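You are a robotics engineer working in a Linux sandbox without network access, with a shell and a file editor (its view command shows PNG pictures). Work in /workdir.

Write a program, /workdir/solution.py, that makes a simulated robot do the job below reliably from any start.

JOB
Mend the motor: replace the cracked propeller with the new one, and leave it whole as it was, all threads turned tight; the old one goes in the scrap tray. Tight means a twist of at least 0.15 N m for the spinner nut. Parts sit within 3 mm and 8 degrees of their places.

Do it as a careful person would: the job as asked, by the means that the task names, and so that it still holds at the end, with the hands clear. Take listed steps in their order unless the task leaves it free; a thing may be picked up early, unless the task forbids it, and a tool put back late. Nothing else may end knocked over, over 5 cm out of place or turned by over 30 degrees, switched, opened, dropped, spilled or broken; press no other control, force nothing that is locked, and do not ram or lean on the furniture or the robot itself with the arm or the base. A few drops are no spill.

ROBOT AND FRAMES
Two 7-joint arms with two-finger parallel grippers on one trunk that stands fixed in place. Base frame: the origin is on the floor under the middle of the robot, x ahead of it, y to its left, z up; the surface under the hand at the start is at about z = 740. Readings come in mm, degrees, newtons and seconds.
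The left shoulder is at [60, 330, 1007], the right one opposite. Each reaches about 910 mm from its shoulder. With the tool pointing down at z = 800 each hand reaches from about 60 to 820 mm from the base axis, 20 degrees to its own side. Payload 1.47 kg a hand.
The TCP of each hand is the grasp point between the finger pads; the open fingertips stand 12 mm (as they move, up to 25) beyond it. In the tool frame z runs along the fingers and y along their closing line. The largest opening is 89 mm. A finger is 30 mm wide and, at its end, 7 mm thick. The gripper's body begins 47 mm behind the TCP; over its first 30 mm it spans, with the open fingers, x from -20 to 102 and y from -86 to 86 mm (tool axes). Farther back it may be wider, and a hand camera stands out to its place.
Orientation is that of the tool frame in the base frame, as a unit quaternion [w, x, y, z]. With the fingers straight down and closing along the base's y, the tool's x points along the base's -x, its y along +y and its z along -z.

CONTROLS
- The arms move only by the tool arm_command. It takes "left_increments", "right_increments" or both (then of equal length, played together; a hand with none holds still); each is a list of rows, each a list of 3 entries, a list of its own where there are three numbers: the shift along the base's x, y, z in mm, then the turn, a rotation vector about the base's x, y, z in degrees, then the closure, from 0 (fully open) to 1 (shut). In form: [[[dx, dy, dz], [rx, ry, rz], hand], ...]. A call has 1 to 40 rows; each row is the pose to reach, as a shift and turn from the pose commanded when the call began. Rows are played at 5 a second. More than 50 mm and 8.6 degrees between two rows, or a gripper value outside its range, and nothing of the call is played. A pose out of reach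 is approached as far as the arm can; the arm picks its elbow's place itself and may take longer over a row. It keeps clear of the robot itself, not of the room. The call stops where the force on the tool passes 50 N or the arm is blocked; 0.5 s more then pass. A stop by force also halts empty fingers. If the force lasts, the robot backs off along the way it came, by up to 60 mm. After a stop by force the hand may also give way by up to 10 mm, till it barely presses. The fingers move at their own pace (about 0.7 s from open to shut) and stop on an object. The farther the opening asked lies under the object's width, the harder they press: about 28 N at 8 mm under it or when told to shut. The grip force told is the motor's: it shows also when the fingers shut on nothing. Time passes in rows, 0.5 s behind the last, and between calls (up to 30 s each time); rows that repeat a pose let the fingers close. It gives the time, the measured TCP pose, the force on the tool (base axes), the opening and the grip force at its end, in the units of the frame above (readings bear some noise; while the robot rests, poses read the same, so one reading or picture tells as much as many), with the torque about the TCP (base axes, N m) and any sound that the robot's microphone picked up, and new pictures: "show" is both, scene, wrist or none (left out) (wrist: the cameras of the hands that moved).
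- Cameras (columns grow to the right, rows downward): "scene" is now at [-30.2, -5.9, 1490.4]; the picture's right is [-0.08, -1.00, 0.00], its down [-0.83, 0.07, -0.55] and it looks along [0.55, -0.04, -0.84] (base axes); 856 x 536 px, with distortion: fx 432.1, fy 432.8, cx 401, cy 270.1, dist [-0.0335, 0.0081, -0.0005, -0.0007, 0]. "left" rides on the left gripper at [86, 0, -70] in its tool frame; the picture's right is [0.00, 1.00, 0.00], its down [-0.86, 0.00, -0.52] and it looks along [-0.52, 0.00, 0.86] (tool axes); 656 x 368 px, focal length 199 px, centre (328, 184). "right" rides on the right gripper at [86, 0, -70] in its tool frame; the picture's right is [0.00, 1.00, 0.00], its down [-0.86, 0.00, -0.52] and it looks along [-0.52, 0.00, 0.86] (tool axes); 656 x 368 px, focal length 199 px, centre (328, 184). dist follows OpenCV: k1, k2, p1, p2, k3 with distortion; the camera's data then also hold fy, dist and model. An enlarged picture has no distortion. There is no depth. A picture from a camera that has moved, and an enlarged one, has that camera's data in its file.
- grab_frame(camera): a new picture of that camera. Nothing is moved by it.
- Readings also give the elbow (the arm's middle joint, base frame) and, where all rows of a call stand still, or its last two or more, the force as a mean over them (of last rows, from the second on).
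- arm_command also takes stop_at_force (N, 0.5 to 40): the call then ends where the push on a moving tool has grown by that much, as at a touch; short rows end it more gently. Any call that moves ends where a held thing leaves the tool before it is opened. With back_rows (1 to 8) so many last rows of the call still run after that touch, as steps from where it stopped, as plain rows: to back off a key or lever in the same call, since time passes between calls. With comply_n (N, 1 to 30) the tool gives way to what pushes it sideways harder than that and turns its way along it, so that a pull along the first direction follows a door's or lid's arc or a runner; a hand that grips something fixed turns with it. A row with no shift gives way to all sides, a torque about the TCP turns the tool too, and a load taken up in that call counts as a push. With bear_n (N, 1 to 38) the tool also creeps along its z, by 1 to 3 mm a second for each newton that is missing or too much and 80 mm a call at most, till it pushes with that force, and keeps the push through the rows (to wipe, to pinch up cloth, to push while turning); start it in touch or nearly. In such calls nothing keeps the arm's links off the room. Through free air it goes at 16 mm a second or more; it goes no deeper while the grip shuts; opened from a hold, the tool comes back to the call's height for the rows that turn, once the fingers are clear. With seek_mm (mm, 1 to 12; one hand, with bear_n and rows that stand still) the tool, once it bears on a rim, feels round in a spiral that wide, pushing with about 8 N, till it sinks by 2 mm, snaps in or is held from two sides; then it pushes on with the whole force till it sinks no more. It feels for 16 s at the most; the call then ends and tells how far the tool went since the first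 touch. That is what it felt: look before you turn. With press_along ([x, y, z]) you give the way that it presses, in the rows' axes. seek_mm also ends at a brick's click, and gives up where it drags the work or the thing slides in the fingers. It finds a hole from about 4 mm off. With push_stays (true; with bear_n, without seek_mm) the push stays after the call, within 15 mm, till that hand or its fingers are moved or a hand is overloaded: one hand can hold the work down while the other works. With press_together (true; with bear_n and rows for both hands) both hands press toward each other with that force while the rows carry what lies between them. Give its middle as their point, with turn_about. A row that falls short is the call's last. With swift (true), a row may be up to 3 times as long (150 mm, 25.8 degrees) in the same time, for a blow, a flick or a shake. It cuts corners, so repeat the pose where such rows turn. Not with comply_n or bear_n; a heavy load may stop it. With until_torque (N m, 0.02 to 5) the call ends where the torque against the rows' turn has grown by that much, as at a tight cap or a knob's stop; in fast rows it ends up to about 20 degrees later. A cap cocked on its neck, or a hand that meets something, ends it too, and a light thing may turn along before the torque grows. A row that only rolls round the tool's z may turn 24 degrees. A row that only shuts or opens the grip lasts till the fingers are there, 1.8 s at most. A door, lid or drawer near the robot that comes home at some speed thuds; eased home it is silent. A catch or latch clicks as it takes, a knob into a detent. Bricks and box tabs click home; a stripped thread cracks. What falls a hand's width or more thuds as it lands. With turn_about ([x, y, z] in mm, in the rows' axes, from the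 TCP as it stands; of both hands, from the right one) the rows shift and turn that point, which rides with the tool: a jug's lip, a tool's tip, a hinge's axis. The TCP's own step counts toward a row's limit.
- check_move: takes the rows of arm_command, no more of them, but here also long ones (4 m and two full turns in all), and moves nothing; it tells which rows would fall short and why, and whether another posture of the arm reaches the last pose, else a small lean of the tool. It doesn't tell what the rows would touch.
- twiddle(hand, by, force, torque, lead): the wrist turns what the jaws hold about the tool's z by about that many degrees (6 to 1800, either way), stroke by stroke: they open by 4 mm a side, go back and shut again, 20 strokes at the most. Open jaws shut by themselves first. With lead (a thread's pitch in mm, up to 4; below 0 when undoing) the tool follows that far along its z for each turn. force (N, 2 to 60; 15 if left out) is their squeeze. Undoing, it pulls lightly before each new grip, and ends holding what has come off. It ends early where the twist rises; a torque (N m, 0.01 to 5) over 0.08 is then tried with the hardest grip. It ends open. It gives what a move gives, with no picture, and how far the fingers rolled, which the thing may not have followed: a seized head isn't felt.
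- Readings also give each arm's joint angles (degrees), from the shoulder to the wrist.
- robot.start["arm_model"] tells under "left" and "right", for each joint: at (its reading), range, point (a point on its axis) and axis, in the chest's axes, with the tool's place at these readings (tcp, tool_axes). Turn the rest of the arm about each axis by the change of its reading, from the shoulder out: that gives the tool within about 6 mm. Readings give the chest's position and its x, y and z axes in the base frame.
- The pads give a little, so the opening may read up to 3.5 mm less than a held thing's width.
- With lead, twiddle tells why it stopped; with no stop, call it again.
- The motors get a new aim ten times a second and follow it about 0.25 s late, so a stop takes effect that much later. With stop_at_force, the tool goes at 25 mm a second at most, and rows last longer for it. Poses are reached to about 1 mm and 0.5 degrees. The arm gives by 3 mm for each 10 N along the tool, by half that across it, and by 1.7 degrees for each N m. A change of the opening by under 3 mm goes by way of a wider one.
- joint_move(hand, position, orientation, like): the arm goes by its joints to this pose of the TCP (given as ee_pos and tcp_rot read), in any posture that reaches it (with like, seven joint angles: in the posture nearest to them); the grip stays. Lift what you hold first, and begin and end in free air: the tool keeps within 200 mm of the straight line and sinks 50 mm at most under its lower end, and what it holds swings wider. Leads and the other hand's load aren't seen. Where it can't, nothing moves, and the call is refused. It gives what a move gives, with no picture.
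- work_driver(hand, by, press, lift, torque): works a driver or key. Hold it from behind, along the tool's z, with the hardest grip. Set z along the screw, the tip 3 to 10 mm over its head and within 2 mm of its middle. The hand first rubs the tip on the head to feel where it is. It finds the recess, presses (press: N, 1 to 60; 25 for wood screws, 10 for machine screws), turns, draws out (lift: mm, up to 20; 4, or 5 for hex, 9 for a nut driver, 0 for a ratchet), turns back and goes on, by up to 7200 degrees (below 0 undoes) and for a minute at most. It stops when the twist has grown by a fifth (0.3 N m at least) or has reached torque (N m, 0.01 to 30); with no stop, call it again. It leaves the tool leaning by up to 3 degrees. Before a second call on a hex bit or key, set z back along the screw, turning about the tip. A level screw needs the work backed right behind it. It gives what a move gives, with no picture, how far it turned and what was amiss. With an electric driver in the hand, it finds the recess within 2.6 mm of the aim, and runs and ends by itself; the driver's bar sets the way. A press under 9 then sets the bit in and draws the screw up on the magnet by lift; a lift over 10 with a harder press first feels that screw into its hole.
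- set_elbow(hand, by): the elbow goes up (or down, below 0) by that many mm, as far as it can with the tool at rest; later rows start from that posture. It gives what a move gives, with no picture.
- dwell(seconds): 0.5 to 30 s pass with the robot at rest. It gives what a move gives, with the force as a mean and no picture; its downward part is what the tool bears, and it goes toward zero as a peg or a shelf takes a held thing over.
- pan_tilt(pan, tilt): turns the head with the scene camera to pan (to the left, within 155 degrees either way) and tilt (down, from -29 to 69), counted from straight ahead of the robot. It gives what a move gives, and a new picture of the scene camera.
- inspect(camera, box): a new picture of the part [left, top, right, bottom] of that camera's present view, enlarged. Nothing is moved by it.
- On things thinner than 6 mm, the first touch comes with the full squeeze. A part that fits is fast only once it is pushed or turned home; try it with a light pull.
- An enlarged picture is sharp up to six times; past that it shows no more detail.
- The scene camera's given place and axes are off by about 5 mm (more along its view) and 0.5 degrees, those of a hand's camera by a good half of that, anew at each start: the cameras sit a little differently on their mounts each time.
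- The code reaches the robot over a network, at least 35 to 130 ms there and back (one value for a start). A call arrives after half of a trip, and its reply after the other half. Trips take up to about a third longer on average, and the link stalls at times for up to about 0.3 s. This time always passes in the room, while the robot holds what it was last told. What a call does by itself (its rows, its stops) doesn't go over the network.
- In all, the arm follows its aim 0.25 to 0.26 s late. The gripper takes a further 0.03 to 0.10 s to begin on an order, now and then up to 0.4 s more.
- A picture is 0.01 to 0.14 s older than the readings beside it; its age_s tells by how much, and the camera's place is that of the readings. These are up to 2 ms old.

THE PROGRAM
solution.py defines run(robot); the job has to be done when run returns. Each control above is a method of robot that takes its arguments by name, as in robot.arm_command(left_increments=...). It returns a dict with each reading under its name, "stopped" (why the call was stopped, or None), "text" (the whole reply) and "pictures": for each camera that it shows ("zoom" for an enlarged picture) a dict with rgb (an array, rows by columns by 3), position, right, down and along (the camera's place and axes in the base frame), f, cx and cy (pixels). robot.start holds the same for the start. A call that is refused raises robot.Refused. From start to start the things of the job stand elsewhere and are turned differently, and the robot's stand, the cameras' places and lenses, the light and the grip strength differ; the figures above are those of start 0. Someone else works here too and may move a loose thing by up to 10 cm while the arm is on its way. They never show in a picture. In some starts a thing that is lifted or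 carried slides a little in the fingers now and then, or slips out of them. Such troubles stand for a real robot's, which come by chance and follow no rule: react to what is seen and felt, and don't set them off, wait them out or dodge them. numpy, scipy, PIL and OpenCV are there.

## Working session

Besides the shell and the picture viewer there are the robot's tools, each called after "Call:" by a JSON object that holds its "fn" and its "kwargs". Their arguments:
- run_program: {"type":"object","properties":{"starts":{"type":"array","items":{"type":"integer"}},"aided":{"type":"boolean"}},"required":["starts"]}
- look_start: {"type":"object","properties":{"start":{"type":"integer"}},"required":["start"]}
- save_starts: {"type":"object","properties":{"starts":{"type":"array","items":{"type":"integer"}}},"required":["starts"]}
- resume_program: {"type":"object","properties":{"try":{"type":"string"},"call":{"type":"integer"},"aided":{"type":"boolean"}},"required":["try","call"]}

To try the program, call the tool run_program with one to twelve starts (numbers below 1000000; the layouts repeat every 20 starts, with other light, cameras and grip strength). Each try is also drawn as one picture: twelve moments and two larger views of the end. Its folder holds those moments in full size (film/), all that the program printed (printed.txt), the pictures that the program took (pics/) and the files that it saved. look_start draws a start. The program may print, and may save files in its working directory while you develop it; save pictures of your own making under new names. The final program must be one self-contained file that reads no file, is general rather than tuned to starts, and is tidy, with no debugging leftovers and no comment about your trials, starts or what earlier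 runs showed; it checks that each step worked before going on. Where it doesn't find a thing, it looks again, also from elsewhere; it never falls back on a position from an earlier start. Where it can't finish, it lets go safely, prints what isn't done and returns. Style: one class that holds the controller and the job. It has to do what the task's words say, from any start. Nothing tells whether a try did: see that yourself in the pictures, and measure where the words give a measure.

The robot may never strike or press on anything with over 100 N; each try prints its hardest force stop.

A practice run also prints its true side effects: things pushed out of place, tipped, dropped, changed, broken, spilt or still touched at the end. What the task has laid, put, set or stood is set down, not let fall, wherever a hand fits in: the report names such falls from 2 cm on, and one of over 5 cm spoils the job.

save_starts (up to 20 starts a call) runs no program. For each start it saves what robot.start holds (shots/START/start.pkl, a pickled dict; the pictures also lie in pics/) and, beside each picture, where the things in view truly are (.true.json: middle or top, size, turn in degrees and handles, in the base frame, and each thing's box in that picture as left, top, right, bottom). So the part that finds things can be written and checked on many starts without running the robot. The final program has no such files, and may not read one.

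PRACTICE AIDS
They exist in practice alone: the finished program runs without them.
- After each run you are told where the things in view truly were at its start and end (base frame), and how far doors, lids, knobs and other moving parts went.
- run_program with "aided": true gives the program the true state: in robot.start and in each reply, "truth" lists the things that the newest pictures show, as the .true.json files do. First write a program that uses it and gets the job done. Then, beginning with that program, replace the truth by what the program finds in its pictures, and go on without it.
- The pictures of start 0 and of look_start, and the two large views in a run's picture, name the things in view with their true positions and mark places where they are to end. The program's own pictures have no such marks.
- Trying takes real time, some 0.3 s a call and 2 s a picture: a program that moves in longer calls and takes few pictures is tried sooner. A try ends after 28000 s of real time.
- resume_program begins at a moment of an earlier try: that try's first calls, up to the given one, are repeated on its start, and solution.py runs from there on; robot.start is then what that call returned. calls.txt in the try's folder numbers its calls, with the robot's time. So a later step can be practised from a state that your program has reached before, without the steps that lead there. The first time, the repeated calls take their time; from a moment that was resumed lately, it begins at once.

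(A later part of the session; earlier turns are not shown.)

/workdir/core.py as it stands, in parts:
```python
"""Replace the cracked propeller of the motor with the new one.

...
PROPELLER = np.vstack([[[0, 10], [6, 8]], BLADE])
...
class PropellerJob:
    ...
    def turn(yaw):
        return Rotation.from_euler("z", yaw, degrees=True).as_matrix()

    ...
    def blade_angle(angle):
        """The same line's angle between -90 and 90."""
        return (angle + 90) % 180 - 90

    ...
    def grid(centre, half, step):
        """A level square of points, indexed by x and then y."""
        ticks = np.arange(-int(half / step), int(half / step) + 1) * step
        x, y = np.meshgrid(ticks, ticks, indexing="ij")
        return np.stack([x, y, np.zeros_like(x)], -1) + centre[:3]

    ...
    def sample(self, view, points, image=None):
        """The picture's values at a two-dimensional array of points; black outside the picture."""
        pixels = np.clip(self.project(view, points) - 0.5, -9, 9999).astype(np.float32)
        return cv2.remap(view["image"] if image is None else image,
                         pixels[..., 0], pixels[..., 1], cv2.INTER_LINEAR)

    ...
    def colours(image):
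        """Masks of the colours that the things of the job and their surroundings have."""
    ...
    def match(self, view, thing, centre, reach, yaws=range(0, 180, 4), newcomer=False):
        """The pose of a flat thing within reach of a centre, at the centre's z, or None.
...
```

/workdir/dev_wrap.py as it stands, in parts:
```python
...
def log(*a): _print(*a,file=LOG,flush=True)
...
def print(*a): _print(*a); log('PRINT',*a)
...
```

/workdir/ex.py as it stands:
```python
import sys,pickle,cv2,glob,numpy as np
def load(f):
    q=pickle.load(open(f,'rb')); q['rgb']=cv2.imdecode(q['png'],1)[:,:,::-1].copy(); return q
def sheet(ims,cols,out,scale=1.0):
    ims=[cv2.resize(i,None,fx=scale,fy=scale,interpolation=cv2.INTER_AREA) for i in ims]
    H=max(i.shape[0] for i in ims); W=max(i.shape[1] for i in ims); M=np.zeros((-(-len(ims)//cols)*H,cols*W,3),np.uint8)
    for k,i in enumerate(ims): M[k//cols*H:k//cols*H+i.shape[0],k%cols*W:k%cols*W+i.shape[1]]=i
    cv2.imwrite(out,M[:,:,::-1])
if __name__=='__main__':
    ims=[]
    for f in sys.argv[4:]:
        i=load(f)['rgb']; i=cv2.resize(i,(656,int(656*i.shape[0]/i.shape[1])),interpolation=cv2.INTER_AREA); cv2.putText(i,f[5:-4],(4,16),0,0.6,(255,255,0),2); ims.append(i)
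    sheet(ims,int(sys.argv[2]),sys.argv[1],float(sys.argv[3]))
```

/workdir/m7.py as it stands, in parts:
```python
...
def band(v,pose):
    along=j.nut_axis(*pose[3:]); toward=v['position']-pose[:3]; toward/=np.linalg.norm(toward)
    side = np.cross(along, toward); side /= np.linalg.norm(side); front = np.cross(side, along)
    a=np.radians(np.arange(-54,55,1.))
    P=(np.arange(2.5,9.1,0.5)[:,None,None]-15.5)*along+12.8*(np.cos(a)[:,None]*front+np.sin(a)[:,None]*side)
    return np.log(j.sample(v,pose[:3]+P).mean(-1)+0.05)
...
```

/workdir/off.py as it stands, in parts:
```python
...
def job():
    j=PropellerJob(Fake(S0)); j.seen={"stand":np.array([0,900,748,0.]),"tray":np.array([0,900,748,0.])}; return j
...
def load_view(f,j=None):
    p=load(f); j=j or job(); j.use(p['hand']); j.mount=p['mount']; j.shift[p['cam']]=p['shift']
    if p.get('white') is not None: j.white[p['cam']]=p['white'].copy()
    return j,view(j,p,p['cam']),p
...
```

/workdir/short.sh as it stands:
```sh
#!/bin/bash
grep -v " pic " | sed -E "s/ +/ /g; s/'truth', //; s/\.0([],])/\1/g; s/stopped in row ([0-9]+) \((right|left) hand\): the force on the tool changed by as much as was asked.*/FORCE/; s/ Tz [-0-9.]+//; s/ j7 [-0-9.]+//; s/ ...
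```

```bash
cd /workdir && for s in 262 264 266 267 270 272 276; do echo == $s; grep -E "DROP|SEE (match|hub) (cracked|new)|PRINT" runs/027_start$s/log.txt | awk '/^DROP/{n=NR} {a[NR]=$0} END{for(i=n;i<=n+9;i++) print a[i]}' | sed -E 's/ propeller//' | ./short.sh 125; done
```

```text
== 262
DROP cracked [453.3 7. 864.3] axis [465. 80.]
PRINT Setback: the cracked slipped out of the fingers
 SEE match cracked None 0.45 ([492, -27, 751], 165, 95) 
 SEE match cracked [504.3 -36.5 745.9 176. ] 0.36 ([492, -27, 751], 165, 95) ERR [12.3 -9.5 -5.1] 11.0
 SEE hub cracked None 0.26 ([492, -27, 751], 165, 95) 
 SEE match cracked [463.8 -36.5 745.9 4. ] 0.41 ([492, -27, 751], 165, 95) ERR [-28.2 -9.5 -5.1] 19.0
 SEE hub cracked None 0.18 ([492, -27, 751], 165, 95) 
 SEE match cracked [457.44 -38.48 745.9 0. ] 0.46 ([492, -27, 751], 165, 95) ERR [-34.6 -11.5 -5.1] 15.0
 SEE hub cracked None 0.10 ([492, -27, 751], 165, 95) 
 SEE match cracked [497.94 -29.48 745.9 164. ] 0.45 ([492, -27, 751], 165, 95) ERR [ 5.9 -2.5 -5.1] -1.0
== 264
DROP cracked [ 502.5 -141.5 863.6] axis [515. -70.]
PRINT Setback: the cracked slipped out of the fingers
 SEE match cracked None 0.45 ([507, -147, 757], -135, 8) 
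 SEE match cracked [ 537. -186.5 746. 172. ] 0.38 ([507, -147, 757], -135, 8) ERR [ 30. -39.5 -11. ] -53.0
 SEE hub cracked None 0.15 ([507, -147, 757], -135, 8) 
 SEE match cracked [ 510. -143. 746. 44.] 0.46 ([507, -147, 757], -135, 8) ERR [ 3. 4. -11.] -1.0
 SEE hub cracked [ 509.5 -149.71 746. 44. ] 0.50 ([507, -147, 757], -135, 8) ERR [ 2.5 -2.7 -11. ] -1.0
 SEE match cracked [ 539.5 -187.21 746. 172. ] 0.39 ([507, -147, 757], -135, 8) ERR [ 32.5 -40.2 -11. ] -53.0
 SEE hub cracked None 0.18 ([507, -147, 757], -135, 8) 
 SEE match cracked [ 506.5 -146.71 746. 44. ] 0.47 ([507, -147, 757], -135, 8) ERR [ -0.5 0.3 -11. ] -1.0
== 266
DROP cracked [ 491.9 -112.5 864. ] axis [515. 31.]
PRINT Setback: the cracked slipped out of the fingers
 SEE match cracked None 0.45 ([491, -115, 750], 177, 0) 
 SEE match cracked [ 494.9 -114. 745.9 176. ] 0.78 ([491, -115, 750], 177, 0) ERR [ 3.9 1. -4.1] -1.0
 SEE hub cracked [ 489.02 -115.26 755.9 176. ] 0.72 ([491, -115, 750], 177, 0) ERR [-2. -0.3 5.9] -1.0
 SEE match cracked [ 496.52 -115.26 745.9 176. ] 0.76 ([491, -115, 750], 177, 0) ERR [ 5.5 -0.3 -4.1] -1.0
 SEE hub cracked [ 489.05 -114.73 755.9 176. ] 0.70 ([491, -115, 750], 177, 0) ERR [-1.9 0.3 5.9] -1.0
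 SEE hub cracked [ 488.05 -114.73 755.9 176. ] 0.77 ([491, -115, 750], 177, 0) ERR [-2.9 0.3 5.9] -1.0
 SEE hub cracked [ 486.64 -114.48 755.9 176. ] 0.71 ([491, -115, 750], 177, 0) ERR [-4.4 0.5 5.9] -1.0
 SEE match cracked [ 495.05 -114.73 745.9 176. ] 0.77 ([492, -116, 750], 177, 0) ERR [ 3.1 1.3 -4.1] -1.0
== 267
DROP cracked [ 389.2 -192.1 863.3] axis [415. -20.]
PRINT Setback: the cracked slipped out of the fingers
 SEE match cracked None 0.45 ([388, -220, 750], 169, 0) 
 SEE match cracked [ 386.2 -220.6 745.7 168. ] 0.70 ([388, -220, 750], 169, 0) ERR [-1.8 -0.6 -4.3] -1.0
 SEE hub cracked [ 385.95 -220.6 745.7 168. ] 0.67 ([388, -220, 750], 169, 0) ERR [-2.1 -0.6 -4.3] -1.0
 SEE match cracked [ 390.45 -220.6 745.7 168. ] 0.64 ([388, -220, 750], 169, 0) ERR [ 2.4 -0.6 -4.3] -1.0
 SEE hub cracked [ 389.7 -220.6 745.7 168. ] 0.70 ([388, -220, 750], 169, 0) ERR [ 1.7 -0.6 -4.3] -1.0
 SEE hub cracked [ 384.47 -219.31 755.7 168. ] 0.74 ([388, -220, 750], 169, 0) ERR [-3.5 0.7 5.7] -1.0
 SEE hub cracked [ 383.22 -218.56 755.7 168. ] 0.68 ([388, -220, 750], 169, 0) ERR [-4.8 1.4 5.7] -1.0
 SEE match cracked [ 391.2 -220.6 745.7 168. ] 0.64 ([388, -220, 750], 169, 0) ERR [ 3.2 -0.6 -4.3] -1.0
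== 270
DROP new [379. 38.8 864.3] axis [415. -20.]
PRINT Setback: the new slipped out of the fingers
 SEE match new None 0.50 ([386, 33, 754], -108, 0) 
 SEE match new [385. 29.8 745.9 72. ] 0.95 ([386, 33, 754], -108, 0) ERR [-1. -3.2 -8.1] 0.0
 SEE hub new [386.91 34.07 755.9 72. ] 0.69 ([386, 33, 754], -108, 0) ERR [0.9 1.1 1.9] 0.0
 SEE hub new [386.91 34.57 755.9 72. ] 0.71 ([386, 33, 754], -108, 0) ERR [0.9 1.6 1.9] 0.0
 SEE match new [385. 28.3 745.9 72. ] 0.95 ([386, 33, 754], -108, 0) ERR [-1. -4.7 -8.1] 0.0
 SEE hub new [386.94 33.84 755.9 72. ] 0.70 ([386, 33, 754], -108, 0) ERR [0.9 0.8 1.9] 0.0
 SEE hub new [387.19 34.84 755.9 72. ] 0.71 ([386, 33, 754], -108, 0) ERR [1.2 1.8 1.9] 0.0
 SEE match new [385. 28.3 745.9 72. ] 0.95 ([386, 33, 754], -108, 0) ERR [-1. -4.7 -8.1] 0.0
== 272
DROP cracked [338.4 -97.5 860.6] axis [415. -69.]
PRINT Setback: the cracked slipped out of the fingers
 SEE match cracked None 0.45 ([336, -91, 746], -123, 3) 
 SEE match cracked None 0.35 ([336, -91, 746], -123, 3) 
 SEE match cracked None 0.35 ([336, -91, 746], -123, 3) 
 SEE match cracked [ 395.26 -169.99 745.9 88. ] 0.52 ([336, -91, 746], -123, 3) ERR [ 59.3 -79. -0.1] 31.0
 SEE hub cracked None 0.06 ([336, -91, 746], -123, 3) 
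 SEE match cracked None 0.35 ([336, -91, 746], -123, 3) 
 SEE match cracked None 0.35 ([336, -91, 746], -123, 3) 
 SEE match cracked [ 297.6 -117.6 745.9 84. ] 0.65 ([336, -91, 746], -123, 3) ERR [-38.4 -26.6 -0.1] 27.0
== 276
DROP new [378.4 86.7 865. ] axis [415. 30.]
PRINT Setback: the new slipped out of the fingers
 SEE match new None 0.50 ([392, 83, 759], -114, 43) 
 SEE match new [388.9 77.7 745.8 68. ] 0.69 ([392, 83, 759], -114, 43) ERR [ -3.1 -5.3 -13.2] 2.0
 SEE hub new [397.32 87.32 765.8 68. ] 0.42 ([392, 83, 759], -114, 43) ERR [5.3 4.3 6.8] 2.0
 SEE hub new None 0.35 ([392, 83, 759], -114, 43) 
 SEE match new [388.9 77.7 745.8 68. ] 0.68 ([392, 83, 759], -114, 43) ERR [ -3.1 -5.3 -13.2] 2.0
 SEE hub new [396.92 86.81 765.8 68. ] 0.44 ([392, 83, 759], -114, 43) ERR [4.9 3.8 6.8] 2.0
 SEE hub new None 0.36 ([392, 83, 759], -114, 43) 
 SEE match new [388.9 79.2 745.8 68. ] 0.68 ([392, 83, 759], -114, 43) ERR [ -3.1 -3.8 -13.2] 2.0
```

```bash
cd /workdir && fs=""; for s in 262 264 266 267 270 272 276 263; do n=$(awk '/^DROP/{c=0} / pic /{c++; if(c==2){n=$2}} END{print n}' runs/027_start$s/log.txt); fs="$fs $(ls runs/027_start$s/d$(printf %03d $n)_*)"; done; python3 ex.py tmp/a.png 2 0.9 $fs
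```

```text
(no output)
```

View /workdir/tmp/a.png

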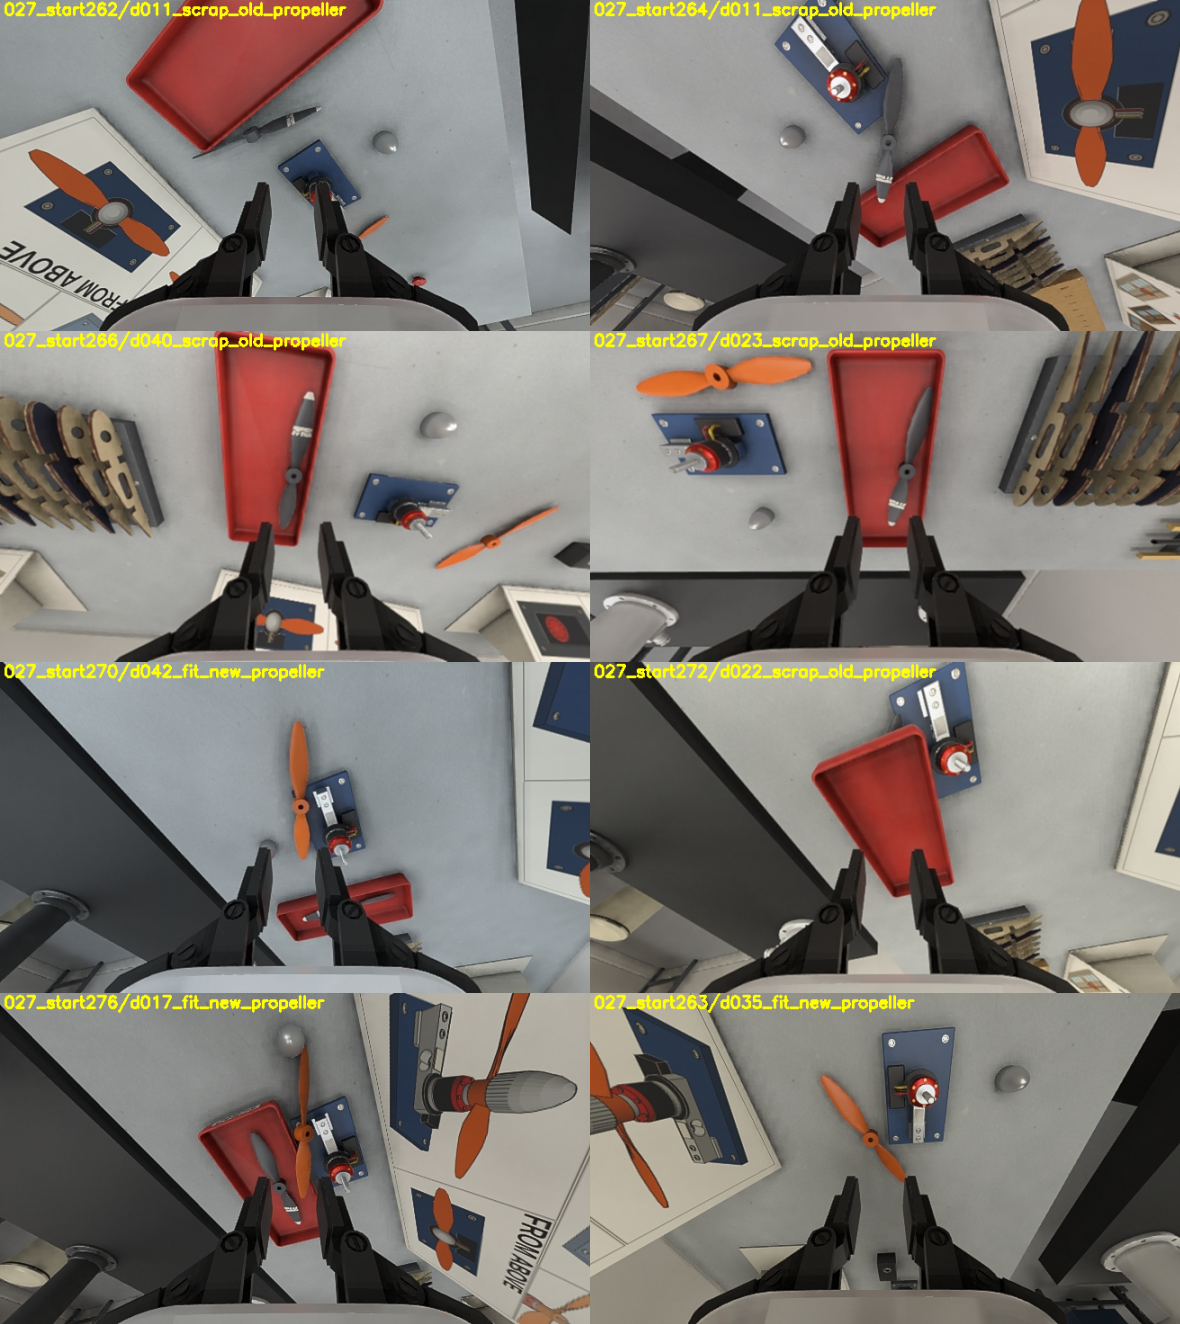

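```bash
cd /workdir && cat > m22.py <<'EOF'
import glob,re,numpy as np,collections
tot=collections.Counter(); tt=collections.Counter(); runs=0
for d in sorted(glob.glob('runs/0[12]*')):
    if d[5:8]<'015': continue
    try: L=open(d+'/log.txt').read().split('\n')
    except: continue
    ev=[]; step=''; cur=None; inj=False; prev=None
    for l in L:
        if l.startswith('STEP'): step=l[5:]
        if l.startswith('DROP'): inj=True
        m=re.match(r'#\d+ (\w+) (\{.*?\})? ?[lr] ([\d.]+) \[ *([-\d. ]+)\].* o ([-\d.]+) ([-\d.]+)',l)
        if m:
            t=float(m[3]); p=np.array(m[4].split(),float); o=float(m[5]); g=float(m[6])
            if cur is None and g>10 and o>15 and prev is not None: cur=dict(t0=t,p0=p,thing={'s':'C','f':'P'}.get(step[0],'n') if o<23.5 else 'n',dist=0); inj=False
            elif cur is not None:
                cur['dist']+=np.linalg.norm(p-prev)
                if g<10 or o<12:
                    nat=o<12 and 'left the tool' in l
                    cur['end']=(t,p,o<12,l); ev.append(cur); cur=None
            prev=p
        if l.startswith('DROP') and ev: ev[-1]['inj']=True
        if l.startswith('DROP') and cur: cur['inj']=True
    ev=[e for e in ev if e['dist']>30]
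    nat=[e for e in ev if e['end'][2] and not e.get('inj')]
    runs+=1
    if nat:
        print(d[5:],' '.join(e['thing']+('!(%.0fs %.0fmm z%.0f)'%(e['end'][0]-e['t0'],e['dist'],e['end'][1][2]-740) if e in [] or any(e is x for x in nat) else '*' if e.get('inj') else '') for e in ev))
print(runs)
EOF
python3 m22.py
```

```text
015_start112 n!(5s 79mm z118)
018_start121 n* n!(5s 150mm z119)
018_start134 n!(5s 136mm z117)
019_start154 n* n!(3s 87mm z115)
020_start200 n C P n!(6s 186mm z114) n!(5s 171mm z117) n n n
020_start201 n!(77s 2132mm z225) n n n C P n
021_start214 n!(6s 158mm z124) n n!(9s 266mm z55) n C P n!(4s 96mm z124) n
021_start215 n!(5s 117mm z124) n n!(13s 181mm z54) n n n C P n
021_start218 n!(5s 82mm z123) n n n C P n!(7s 192mm z124) n
023_start227 n* n n!(12s 216mm z124)
023_start229 n* n!(3s 65mm z92) n* n n n C P* n* n
024_start222 n* n!(13s 144mm z37) n!(3s 40mm z55) n* n* n C P n
025_start246 n* n n n C P!(6s 254mm z126) P n*
025_start251 n* n C P n!(2s 53mm z80) n
026_start260 n!(7s 139mm z55) n C!(2s 42mm z122) C* C P* P* P n!(6s 158mm z124) n
026_start261 n!(8s 146mm z55) n C P* P* P n
027_start266 n!(4s 142mm z55) n C* C* C
027_start267 n!(8s 142mm z55) n C* C*
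027_start270 n!(4s 138mm z54) n n C* C P!(2s 62mm z88) P* P*
106
```

```bash
cd /workdir && n=$(grep -n "passed its limit" runs/027_start263/log.txt | head -1 | cut -d: -f1); sed -n "$((n-22)),$((n+3))p" runs/027_start263/log.txt | ./short.sh 150; echo; n=$(grep -n "askew" runs/027_start274/log.txt | head -1 | cut -d: -f1); sed -n "$((n-24)),$((n+6))p" runs/027_start274/log.txt | ./short.sh 150
```

```text
#171 mv l 462.4 [557.1 31.4 965. ] y86.2 [-0.2 -0. ] F [0.1, 0.6, 0.2] o 30.8 0.2 
#172 mv l 466.9 [568.4 39.9 965.6] y244.6 [-0.3 0. ] F [-0.1, 0.1, 0.5] o 30.8 0.0 
#173 mv l 468.9 [572.8 41.7 965.2] y299.8 [-0.3 -0.2] F [0.1, 0.3, -0.1] o 30.8 0.0 
#174 mv l 470.6 [570. 40.3 886.4] y299.6 [-0.4 -0.1] F [-0.1, -0.4, -0.3] o 30.8 0.2 
 SEE match new propeller [572.2 39.6 745.8 120. ] 0.98 ([573, 39, 746], -60, 0) ERR [-0.8 0.6 -0.2] 0.0
#176 mv l 472.7 [572.2 39.1 870.7] y300.1 [0.1 0.3] F [-1, -0.6, 0] o 30.8 0.1 
#177 mv {sf: 5} l 475.5 [573.1 41.4 817.3] y300.1 [0.1 0.3] F [-0.2, 0.5, 0.2] o 30.8 0.1 
#178 mv l 476.6 [572.9 41.4 817.5] y300.1 [0.1 0.3] F [0.5, 0.7, -0.1] o 30.8 0.0 
 SEE hub new propeller [572.95 38.6 745.8 120. ] 0.64 ([573, 39, 746], -60, 0) ERR [-0. -0.4 -0.2] 0.0
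#180 mv l 477.5 [573.1 39.2 816.5] y300.3 [0.1 0.3] F [0.9, 0.2, -0.2] o 30.8 0.2 
#181 mv {sf: 5} l 479.7 [573.7 38.8 781.3] y300.1 [0.1 0.3] F [-0.1, -1, -0.1] o 30.8 0.1 
#182 mv l 480.8 [573.8 38.9 781.5] y300.1 [0.1 0.3] F [0.4, 0.4, 0.5] o 30.8 0.1 
 SEE hub new propeller [572.95 39.35 745.8 120. ] 0.62 ([573, 39, 746], -60, 0) ERR [-0. 0.4 -0.2] 0.0
#184 mv l 482.0 [572.7 40.6 781.1] y300.1 [ 0.1 -0.1] F [-0.4, -0.8, 0.1] o 30.8 0.0 
#185 mv {sf: 5} l 483.1 [573.1 39.6 773. ] y300.1 [ 0.1 -0.2] F [0.7, -0.4, 3.5] o 31.3 0.2 
#186 mv l 484.3 [573.5 39.7 772.7] y300.0 [-0.2 0.1] F [-4.5, 3.6, 10.3] o 31.5 1.7 
#187 mv l 485.2 [573.5 39.5 772.5] y300.0 [-0.3 0.2] F [-6.1, 4.3, 16.6] o 31.8 2.7 
#188 mv l 486.2 [573.6 39.6 772.4] y299.9 [-0.5 0.4] F [-9.4, 7.1, 23.2] o 32.3 4.3 
#189 mv l 487.1 [572. 38.1 771.4] y299.7 [-0.5 0.5] F [-13.5, 8.6, 26.3] o 33.5 5.8 
#190 mv l 489.0 [578.2 38.5 764.3] y300.1 [ 0.8 -0.3] F [4.9, 0.8, -1.7] o 47.4 0.0 ['stops so far: 1, the hardest at 50 N', 'stopped in row 2 (left h
PRINT Setback: the arm stopped short: stopped in row 2 (left hand): the force on the tool passed its limit at 50 N (the readings are from after the st
#191 mv l 491.6 [580.3 39.5 763.9] y299.9 [ 1.1 -0.5] F [6, -0.8, -4.2] o 56.4 0.1 ['stops so far: 1, the hardest at 50 N']
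#192 mv l 493.1 [573.4 35.3 887. ] y299.7 [ 0.2 -0.4] F [0.1, -0.6, 0.7] o 56.8 0.1 ['stops so far: 1, the hardest at 50 N']

 SEE match new propeller [437.3 -51.7 745.7 88. ] 0.88 ([438, -46, 757], 88, 11) ERR [ -0.7 -5.7 -11.3] 0.0
#134 mv r 394.3 [438. -52.2 869. ] y-91.9 [-0.3 -0. ] F [0.5, 0.2, 0.2] o 30.7 0.0 
#135 mv {sf: 5} r 397.1 [438.3 -53. 817. ] y-92.1 [-0.3 -0. ] F [0.3, -0.1, 0.6] o 30.7 0.2 
#136 mv r 398.3 [438.3 -53. 817.3] y-91.9 [-0.3 -0. ] F [-0.5, 0.2, 0.5] o 30.7 0.0 
 SEE hub new propeller [438.07 -46.22 755.7 88. ] 0.49 ([438, -46, 757], 88, 11) ERR [ 0.1 -0.2 -1.3] 0.0
#138 mv r 399.3 [439. -46.5 816. ] y-92.1 [ 0.2 -0.1] F [-0.4, -0.1, 0.2] o 30.7 0.1 
#139 mv {sf: 5} r 401.1 [438.4 -46.3 790.9] y-91.9 [ 0.2 -0.1] F [0, 0.1, 0.4] o 30.7 0.2 
#140 mv r 402.3 [438.5 -46.4 791.3] y-92.1 [ 0.2 -0.1] F [0.1, -0.2, 0.4] o 30.7 0.1 
 SEE hub new propeller [438.32 -46.47 755.7 88. ] 0.59 ([438, -46, 757], 88, 11) ERR [ 0.3 -0.5 -1.3] 0.0
#142 mv r 403.5 [438.5 -46.4 791.2] y-92.1 [ 0.2 -0.1] F [-0.6, -0.1, -0.3] o 30.7 0.0 
#143 mv {sf: 5} r 405.1 [438.4 -46.2 771.3] y-92.1 [ 0.2 -0.1] F [0.1, 0.5, -0.6] o 30.7 0.0 
#144 mv r 406.3 [439. -46.7 768.9] y-92.1 [-0.3 -0. ] F [0.4, -0.3, 0.3] o 30.7 0.1 
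#145 mv r 407.3 [438.9 -46.7 768.9] y-92.1 [-0.3 -0. ] F [-0.2, -0.3, -0.6] o 30.7 0.1 
#146 mv r 409.1 [438.2 -46.4 768.3] y-92.1 [ 0.2 -0.1] F [0.6, -0.4, -0.2] o 19.7 22.8 
#147 mv r 412.1 [437.6 -46.4 863.3] y-91.9 [-0.1 0.1] F [0, 0.3, 0.8] o 19.7 23.0 
#148 mv r 414.1 [514. -70.7 862.1] y-90.2 [ 0.1 -0.1] F [-0.2, -0.7, 0.4] o 19.7 23.4 
#149 mv r 415.2 [515.6 -69.8 848. ] y-89.7 [0.1 0.4] F [0.2, -0.5, -0.7] o 19.7 22.9 
 SEE match new propeller [515.6 -74.3 827. -89.68] 0.65 ([516, -69, 837], 91, 10) ERR [ -0.4 -5.3 -10. ] -0.7
 SEE fit new propeller [515. -70.71 838.44 -89.72] 0.65 ([516, -69, 837], 91, 10) ERR [-1. -1.7 1.4] -0.7
 q [ 0.26 -0.57 0.87]
PRINT Setback: the new propeller sits askew in the fingers
#151 mv r 416.7 [516.4 -68.8 863.2] y-89.7 [0.1 0.4] F [0.9, 0, 0.1] o 19.7 22.4 
#152 mv r 421.5 [432.2 -69.5 864.9] y-89.7 [-0.1 0.2] F [0.2, -0.2, -0.7] o 0.0 16.7 
DROP new propeller [432.2 -69.5 864.9] axis [515. -70.]
PRINT While letting go: the new propeller slipped out of the fingers
#153 mv r 422.7 [431.1 -69.7 964.8] y-89.6 [0. 0.2] F [-0.8, 0, 0.1] o 0.0 17.4 
#154 mv r 424.6 [512.7 -69.3 964.8] y-90.1 [-0.1 -0.2] F [-0.1, -0.2, -0.2] o 34.0 0.1 
```

```bash
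cd /workdir && cat > m23.py <<'EOF'
# gather rectified views of the dropped cracked propeller, with the head's background
from off import *
import os
out=[]
for run in sorted(glob.glob('runs/02[67]*')):
    bg=None; seen=set(); L=open(run+'/log.txt').read()
    m=re.search(r'AXIS.*\[([^\]]*)\]\n',L); sh=np.array(m[1].split(),float)
    j=job()
    for f in sorted(glob.glob(run+'/d[0-9]*.pkl')):
        if 'survey' in f:
            j,bg,p=load_view(f,j); bg['position']=bg['position']-sh; continue
        if 'scrap' not in f: continue
        q=pickle.load(open(f,'rb')); t=q['truth'].get('cracked propeller')
        if q['f']>450 or q['cam']!='scene' and q['f']>200 or not t or t['centre'][2]>775 or (q['cam']!='scene' and q['tcp'][2]<875) or 20<t['tilt']<160: continue
        key=(tuple(t['centre']),q['cam'],tuple(np.round(q['tcp']/25)),round(np.arctan2(q['R'][1,0],q['R'][0,0])*3))
        if key in seen: continue
        seen.add(key); j,v,p=load_view(f,j); c=np.array(t['centre'],float)
        if v['cam' if 'cam' in v else 'camera']!='scene' and np.linalg.norm(c[:2]-p['tcp'][:2])>(125 if p['tcp'][2]<900 else 190): continue
        g=c+(v['position']-c)*(746-c[2])/(v['position'][2]-c[2])
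        centre=np.array([460,0,746.]) if q['cam']=='scene' else np.append(p['tcp'][:2],746)
        reach=420 if q['cam']=='scene' else 130 if p['tcp'][2]<900 else 200
        step=max(1.5,reach/150); pts=j.grid(centre,reach+100,step)
        out.append(dict(f=f,g=g,yaw=t['yaw'],reach=reach,step=step,centre=centre,im=j.sample(v,pts).astype(np.float16),bg=j.sample(bg,pts).astype(np.float16),tray=c[2]==750 and t['tilt'] in(0,180)))
pickle.dump(out,open('tmp/grey.pkl','wb')); print(len(out),sum(o['tray'] for o in out))
EOF
python3 m23.py
cat > m24.py <<'EOF'
from off import *
j=job(); D=[o for o in pickle.load(open('tmp/grey.pkl','rb')) if not o['tray'] or '266' in o['f'] or '267' in o['f']]
outline=PROPELLER
def run(o,variant):
    step=o['step']; im=o['im'].astype(np.float32); masks=j.colours(im); pts=j.grid(o['centre'],o['reach']+100,step)
    inner=variant(im,masks,step)
    before=j.colours(o['bg'].astype(np.float32))
    inner=np.float32(inner*(1-0.5*ndimage.binary_dilation(before['grey']|before['hidden'],iterations=2)))
    outer=inner+ndimage.binary_opening(masks['paper'],iterations=round(5/step))
    near=np.linalg.norm(pts-o['centre'],axis=-1)<=o['reach']; true=np.linalg.norm(pts-o['g'],axis=-1)<12
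    t=f=0
    for yaw in range(0,180,4):
        x,y,_=np.abs(np.moveaxis(j.grid(np.zeros(3),100,step)@j.turn(yaw),-1,0))
        beyond=np.maximum(x-88,y-np.interp(x,*outline.T)); inside,band=np.float32(beyond<=0),np.float32((beyond>1)&(beyond<9))
        s=near*(cv2.filter2D(inner,-1,inside/inside.sum())-cv2.filter2D(outer,-1,band/band.sum()))
        if abs(j.blade_angle(yaw-o['yaw']))<10: t=max(t,s[true].max()); f=max(f,s[~true].max()-0.0)
        else: f=max(f,s.max())
    return t,f
def v0(im,m,step): return m['grey']+0.4*m['hidden']
def hat(im,m,step,size=27,thr=0.8,hi=0.72,lo=0.3):
    g=im[...,1]; high,low=im.max(-1),im.min(-1); neutral=high-low<0.16*high+0.02
    k=cv2.getStructuringElement(cv2.MORPH_ELLIPSE,(int(size/step)|1,)*2)
    c=cv2.morphologyEx(np.where(neutral,g,0.85).astype(np.float32),cv2.MORPH_CLOSE,k)
    return (neutral&(g>lo)&(g<hi)&(g<thr*c))+0.3*m['hidden']
def v2(im,m,step):
    g=im[...,1]; high,low=im.max(-1),im.min(-1); neutral=high-low<0.16*high+0.02
    return neutral*(g>0.3)*np.clip((0.8-g)/0.25,0,1)+0.3*m['hidden']
def v3(im,m,step):
    r,g,b=np.moveaxis(im,-1,0); high,low=im.max(-1),im.min(-1); neutral=high-low<0.16*high+0.02
    return neutral*(g>0.3)*(g<0.75)*np.clip((b/np.maximum(r,.01)-1.0)/0.04,0,1)+0.3*m['hidden']
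if __name__=='__main__':
    V=[v0,hat,v2,v3]; R=[]
    for o in D:
        r=[run(o,v) for v in V]; R.append(r); print(o['f'][5:22],o['reach'],' | '.join('%.2f %.2f%s'%(t,f,' ' if t>f else '!') for t,f in r))
    R=np.array(R); print((R[...,0]>R[...,1]).mean(0),R[...,0].mean(0))
EOF
time python3 m24.py
```

```text
142 70
026_start262/d010 130 0.53 0.49  | 0.57 0.50  | 0.49 0.46  | 0.35 0.34 
026_start262/d011 130 0.54 0.49  | 0.53 0.48  | 0.48 0.46  | 0.38 0.34 
026_start262/d012 130 0.56 0.51  | 0.58 0.53  | 0.50 0.47  | 0.39 0.36 
026_start264/d010 130 0.37 0.39! | 0.38 0.39! | 0.32 0.38! | 0.16 0.20!
026_start264/d011 130 0.47 0.44  | 0.49 0.44  | 0.47 0.42  | 0.27 0.25 
026_start264/d013 130 0.49 0.44  | 0.44 0.43  | 0.47 0.43  | 0.25 0.25 
026_start264/d015 130 0.49 0.44  | 0.46 0.44  | 0.47 0.42  | 0.25 0.25 
026_start266/d010 130 0.44 0.42  | 0.32 0.31  | 0.39 0.37  | 0.37 0.31 
026_start266/d011 130 0.48 0.45  | 0.29 0.28  | 0.39 0.38  | 0.35 0.31 
026_start266/d012 130 0.47 0.44  | 0.30 0.33! | 0.40 0.37  | 0.35 0.32 
026_start266/d037 130 0.45 0.43  | 0.36 0.34  | 0.40 0.37  | 0.39 0.33 
026_start266/d063 130 0.45 0.43  | 0.33 0.32  | 0.39 0.37  | 0.38 0.33 
026_start267/d010 130 0.50 0.45  | 0.47 0.42  | 0.43 0.39  | 0.18 0.15 
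026_start267/d011 130 0.61 0.54  | 0.54 0.50  | 0.51 0.46  | 0.27 0.22 
026_start267/d012 130 0.53 0.49  | 0.49 0.46  | 0.44 0.41  | 0.22 0.19 
026_start270/d016 130 0.67 0.65  | 0.65 0.67! | 0.64 0.65! | 0.44 0.41 
026_start270/d018 130 0.62 0.63! | 0.62 0.63! | 0.55 0.60! | 0.34 0.37!
026_start270/d021 130 0.67 0.63  | 0.67 0.63  | 0.63 0.60  | 0.38 0.32 
026_start270/d022 130 0.65 0.62  | 0.69 0.65  | 0.65 0.62  | 0.39 0.36 
026_start270/d122 130 0.67 0.64  | 0.66 0.65  | 0.63 0.62  | 0.36 0.30 
027_start264/d010 130 0.39 0.40! | 0.28 0.30! | 0.33 0.31  | 0.15 0.22!
027_start264/d011 130 0.36 0.37! | 0.31 0.31! | 0.31 0.34! | 0.28 0.26 
027_start264/d013 200 0.44 0.43  | 0.35 0.34  | 0.38 0.37  | 0.32 0.28 
027_start264/d015 130 0.36 0.39! | 0.31 0.33! | 0.29 0.35! | 0.26 0.24 
027_start264/d017 200 0.48 0.45  | 0.39 0.38  | 0.39 0.36  | 0.30 0.26 
027_start264/d021 200 0.45 0.42  | 0.31 0.31  | 0.34 0.32  | 0.26 0.23 
027_start264/d025 200 0.40 0.35  | 0.33 0.34! | 0.32 0.30  | 0.26 0.23 
027_start264/d029 200 0.42 0.38  | 0.40 0.42! | 0.33 0.34! | 0.26 0.22 
027_start264/d033 200 0.42 0.41  | 0.29 0.32! | 0.35 0.33  | 0.31 0.25 
027_start264/d038 200 0.43 0.43! | 0.39 0.36  | 0.37 0.37  | 0.37 0.30 
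027_start264/d042 200 0.40 0.39  | 0.39 0.33  | 0.37 0.33  | 0.38 0.31 
027_start264/d050 200 0.39 0.37  | 0.38 0.39! | 0.32 0.33! | 0.29 0.24 
027_start264/d065 130 0.39 0.40! | 0.34 0.34! | 0.31 0.36! | 0.25 0.24 
027_start266/d032 130 0.49 0.43  | 0.47 0.43  | 0.46 0.40  | 0.32 0.30 
027_start266/d033 130 0.50 0.43  | 0.47 0.40  | 0.45 0.40  | 0.27 0.25 
027_start266/d035 130 0.54 0.49  | 0.45 0.41  | 0.46 0.42  | 0.30 0.27 
027_start266/d040 130 0.77 0.63  | 0.80 0.65  | 0.79 0.66  | 0.07 0.11!
027_start266/d042 130 0.76 0.62  | 0.79 0.64  | 0.78 0.64  | 0.03 0.11!
027_start266/d046 130 0.77 0.63  | 0.79 0.65  | 0.78 0.65  | 0.03 0.11!
027_start266/d050 130 0.77 0.62  | 0.78 0.64  | 0.78 0.65  | 0.02 0.11!
027_start266/d058 130 0.75 0.62  | 0.77 0.64  | 0.77 0.65  | 0.02 0.10!
027_start266/d062 130 0.76 0.63  | 0.79 0.65  | 0.78 0.66  | 0.01 0.10!
027_start266/d067 130 0.78 0.63  | 0.80 0.64  | 0.79 0.65  | 0.02 0.11!
027_start266/d071 130 0.77 0.64  | 0.80 0.67  | 0.79 0.67  | 0.03 0.11!
027_start266/d075 130 0.76 0.63  | 0.80 0.65  | 0.79 0.65  | 0.02 0.10!
027_start266/d083 130 0.76 0.63  | 0.79 0.66  | 0.78 0.66  | 0.02 0.10!
027_start266/d087 130 0.76 0.60  | 0.79 0.62  | 0.79 0.63  | 0.02 0.10!
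027_start266/d091 130 0.48 0.41  | 0.56 0.46  | 0.52 0.47  | 0.05 0.12!
027_start266/d092 130 0.48 0.40  | 0.52 0.43  | 0.50 0.41  | 0.04 0.12!
027_start266/d094 130 0.48 0.41  | 0.52 0.45  | 0.51 0.43  | 0.06 0.13!
027_start266/d098 130 0.47 0.43  | 0.52 0.46  | 0.52 0.45  | 0.06 0.14!
027_start267/d015 130 0.44 0.41  | 0.47 0.41  | 0.40 0.38  | 0.14 0.13 
027_start267/d016 130 0.52 0.48  | 0.45 0.42  | 0.45 0.42  | 0.24 0.27!
027_start267/d018 130 0.52 0.47  | 0.38 0.38  | 0.45 0.42  | 0.20 0.19 
027_start267/d023 130 0.68 0.55  | 0.73 0.60  | 0.69 0.58  | 0.08 0.11!
027_start267/d025 130 0.64 0.55  | 0.70 0.59  | 0.69 0.57  | 0.08 0.11!
027_start267/d029 130 0.65 0.55  | 0.71 0.60  | 0.69 0.57  | 0.08 0.11!
027_start267/d037 130 0.64 0.55  | 0.71 0.61  | 0.70 0.59  | 0.07 0.11!
027_start267/d041 130 0.63 0.54  | 0.70 0.60  | 0.69 0.58  | 0.08 0.11!
027_start267/d045 130 0.64 0.55  | 0.69 0.58  | 0.68 0.56  | 0.07 0.11!
027_start267/d050 130 0.63 0.54  | 0.69 0.60  | 0.68 0.57  | 0.07 0.11!
027_start267/d058 130 0.64 0.55  | 0.69 0.58  | 0.68 0.56  | 0.07 0.12!
027_start267/d062 130 0.64 0.55  | 0.69 0.59  | 0.68 0.56  | 0.07 0.13!
027_start267/d070 130 0.62 0.54  | 0.69 0.60  | 0.68 0.58  | 0.08 0.13!
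027_start267/d079 130 0.62 0.53  | 0.68 0.58  | 0.67 0.55  | 0.07 0.11!
027_start267/d095 130 0.64 0.55  | 0.71 0.60  | 0.69 0.58  | 0.07 0.13!
027_start267/d108 130 0.65 0.56  | 0.70 0.59  | 0.65 0.54  | 0.05 0.13!
027_start267/d112 130 0.65 0.55  | 0.71 0.59  | 0.69 0.57  | 0.07 0.11!
027_start267/d116 130 0.66 0.56  | 0.72 0.61  | 0.71 0.58  | 0.07 0.11!
027_start267/d120 130 0.66 0.55  | 0.72 0.59  | 0.70 0.57  | 0.07 0.11!
027_start267/d129 130 0.66 0.54  | 0.72 0.59  | 0.69 0.57  | 0.08 0.12!
027_start267/d137 130 0.65 0.56  | 0.70 0.60  | 0.66 0.56  | 0.06 0.12!
027_start267/d141 130 0.65 0.55  | 0.71 0.59  | 0.69 0.57  | 0.07 0.11!
027_start267/d150 130 0.64 0.55  | 0.70 0.59  | 0.68 0.57  | 0.06 0.11!
027_start267/d154 130 0.64 0.55  | 0.69 0.57  | 0.65 0.54  | 0.08 0.12!
027_start267/d158 130 0.66 0.56  | 0.71 0.60  | 0.67 0.56  | 0.07 0.12!
027_start267/d162 130 0.66 0.56  | 0.71 0.59  | 0.67 0.56  | 0.07 0.11!
027_start267/d166 130 0.65 0.55  | 0.69 0.59  | 0.65 0.56  | 0.09 0.11!
027_start267/d170 130 0.65 0.55  | 0.69 0.59  | 0.64 0.55  | 0.08 0.11!
027_start272/d010 130 0.42 0.41  | 0.20 0.28! | 0.39 0.41! | 0.10 0.10!
027_start272/d011 130 0.58 0.53  | 0.51 0.47  | 0.55 0.51  | 0.16 0.17!
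027_start272/d013 130 0.57 0.52  | 0.57 0.52  | 0.54 0.47  | 0.09 0.11!
027_start272/d021 130 0.08 0.54! | 0.09 0.57! | 0.09 0.51! | 0.05 0.16!
027_start272/d022 130 0.06 0.15! | 0.06 0.16! | 0.06 0.27! | 0.02 0.12!
027_start272/d023 200 0.04 0.23! | 0.05 0.27! | 0.04 0.27! | 0.01 0.13!
027_start272/d024 200 0.08 0.52! | 0.07 0.54! | 0.07 0.48! | 0.03 0.14!
027_start272/d026 200 0.00 0.23! | 0.00 0.27! | 0.00 0.24! | 0.00 0.12!
027_start272/d027 200 0.00 0.19! | 0.00 0.23! | 0.00 0.22! | 0.00 0.12!
027_start272/d028 420 0.08 0.65! | 0.09 0.66! | 0.07 0.66! | 0.00 0.14!
027_start272/d038 200 0.06 0.17! | 0.06 0.12! | 0.06 0.15! | 0.01 0.12!
027_start272/d039 200 0.08 0.51! | 0.08 0.54! | 0.07 0.50! | 0.01 0.12!
027_start272/d043 200 0.00 0.16! | 0.00 0.12! | 0.00 0.13! | 0.00 0.12!
027_start272/d054 200 0.06 0.16! | 0.06 0.17! | 0.06 0.19! | 0.02 0.13!
027_start272/d055 200 0.04 0.48! | 0.05 0.51! | 0.04 0.48! | 0.01 0.13!
027_start272/d059 200 0.00 0.16! | 0.00 0.12! | 0.00 0.15! | 0.00 0.12!
027_start272/d070 200 0.03 0.34! | 0.03 0.36! | 0.03 0.39! | 0.01 0.26!
027_start272/d071 200 0.02 0.44! | 0.02 0.49! | 0.02 0.46! | 0.01 0.11!
027_start272/d073 200 0.04 0.17! | 0.04 0.13! | 0.03 0.13! | 0.01 0.13!
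027_start272/d085 200 0.00 0.25! | 0.00 0.30! | 0.00 0.30! | 0.00 0.16!
027_start272/d086 200 0.01 0.36! | 0.01 0.40! | 0.01 0.37! | 0.01 0.12!
027_start272/d088 200 0.07 0.16! | 0.07 0.16! | 0.07 0.20! | 0.02 0.12!
027_start272/d089 200 0.03 0.32! | 0.03 0.36! | 0.03 0.34! | 0.00 0.14!
027_start272/d102 200 0.08 0.49! | 0.08 0.52! | 0.08 0.47! | 0.02 0.20!
027_start275/d010 130 0.32 0.35! | 0.28 0.30! | 0.29 0.40! | 0.15 0.22!
027_start275/d011 130 0.41 0.37  | 0.47 0.40  | 0.40 0.38  | 0.25 0.23 
027_start275/d015 130 0.31 0.35! | 0.29 0.29! | 0.30 0.33! | 0.17 0.27!
027_start275/d016 130 0.38 0.36  | 0.37 0.29  | 0.34 0.41! | 0.30 0.26 
027_start275/d018 130 0.37 0.36  | 0.35 0.35  | 0.34 0.34  | 0.25 0.25 
[0.72 0.67 0.69 0.35] [0.46 0.46 0.45 0.14]
real	8m43.953s
user	8m37.669s
sys	0m4.717s
```

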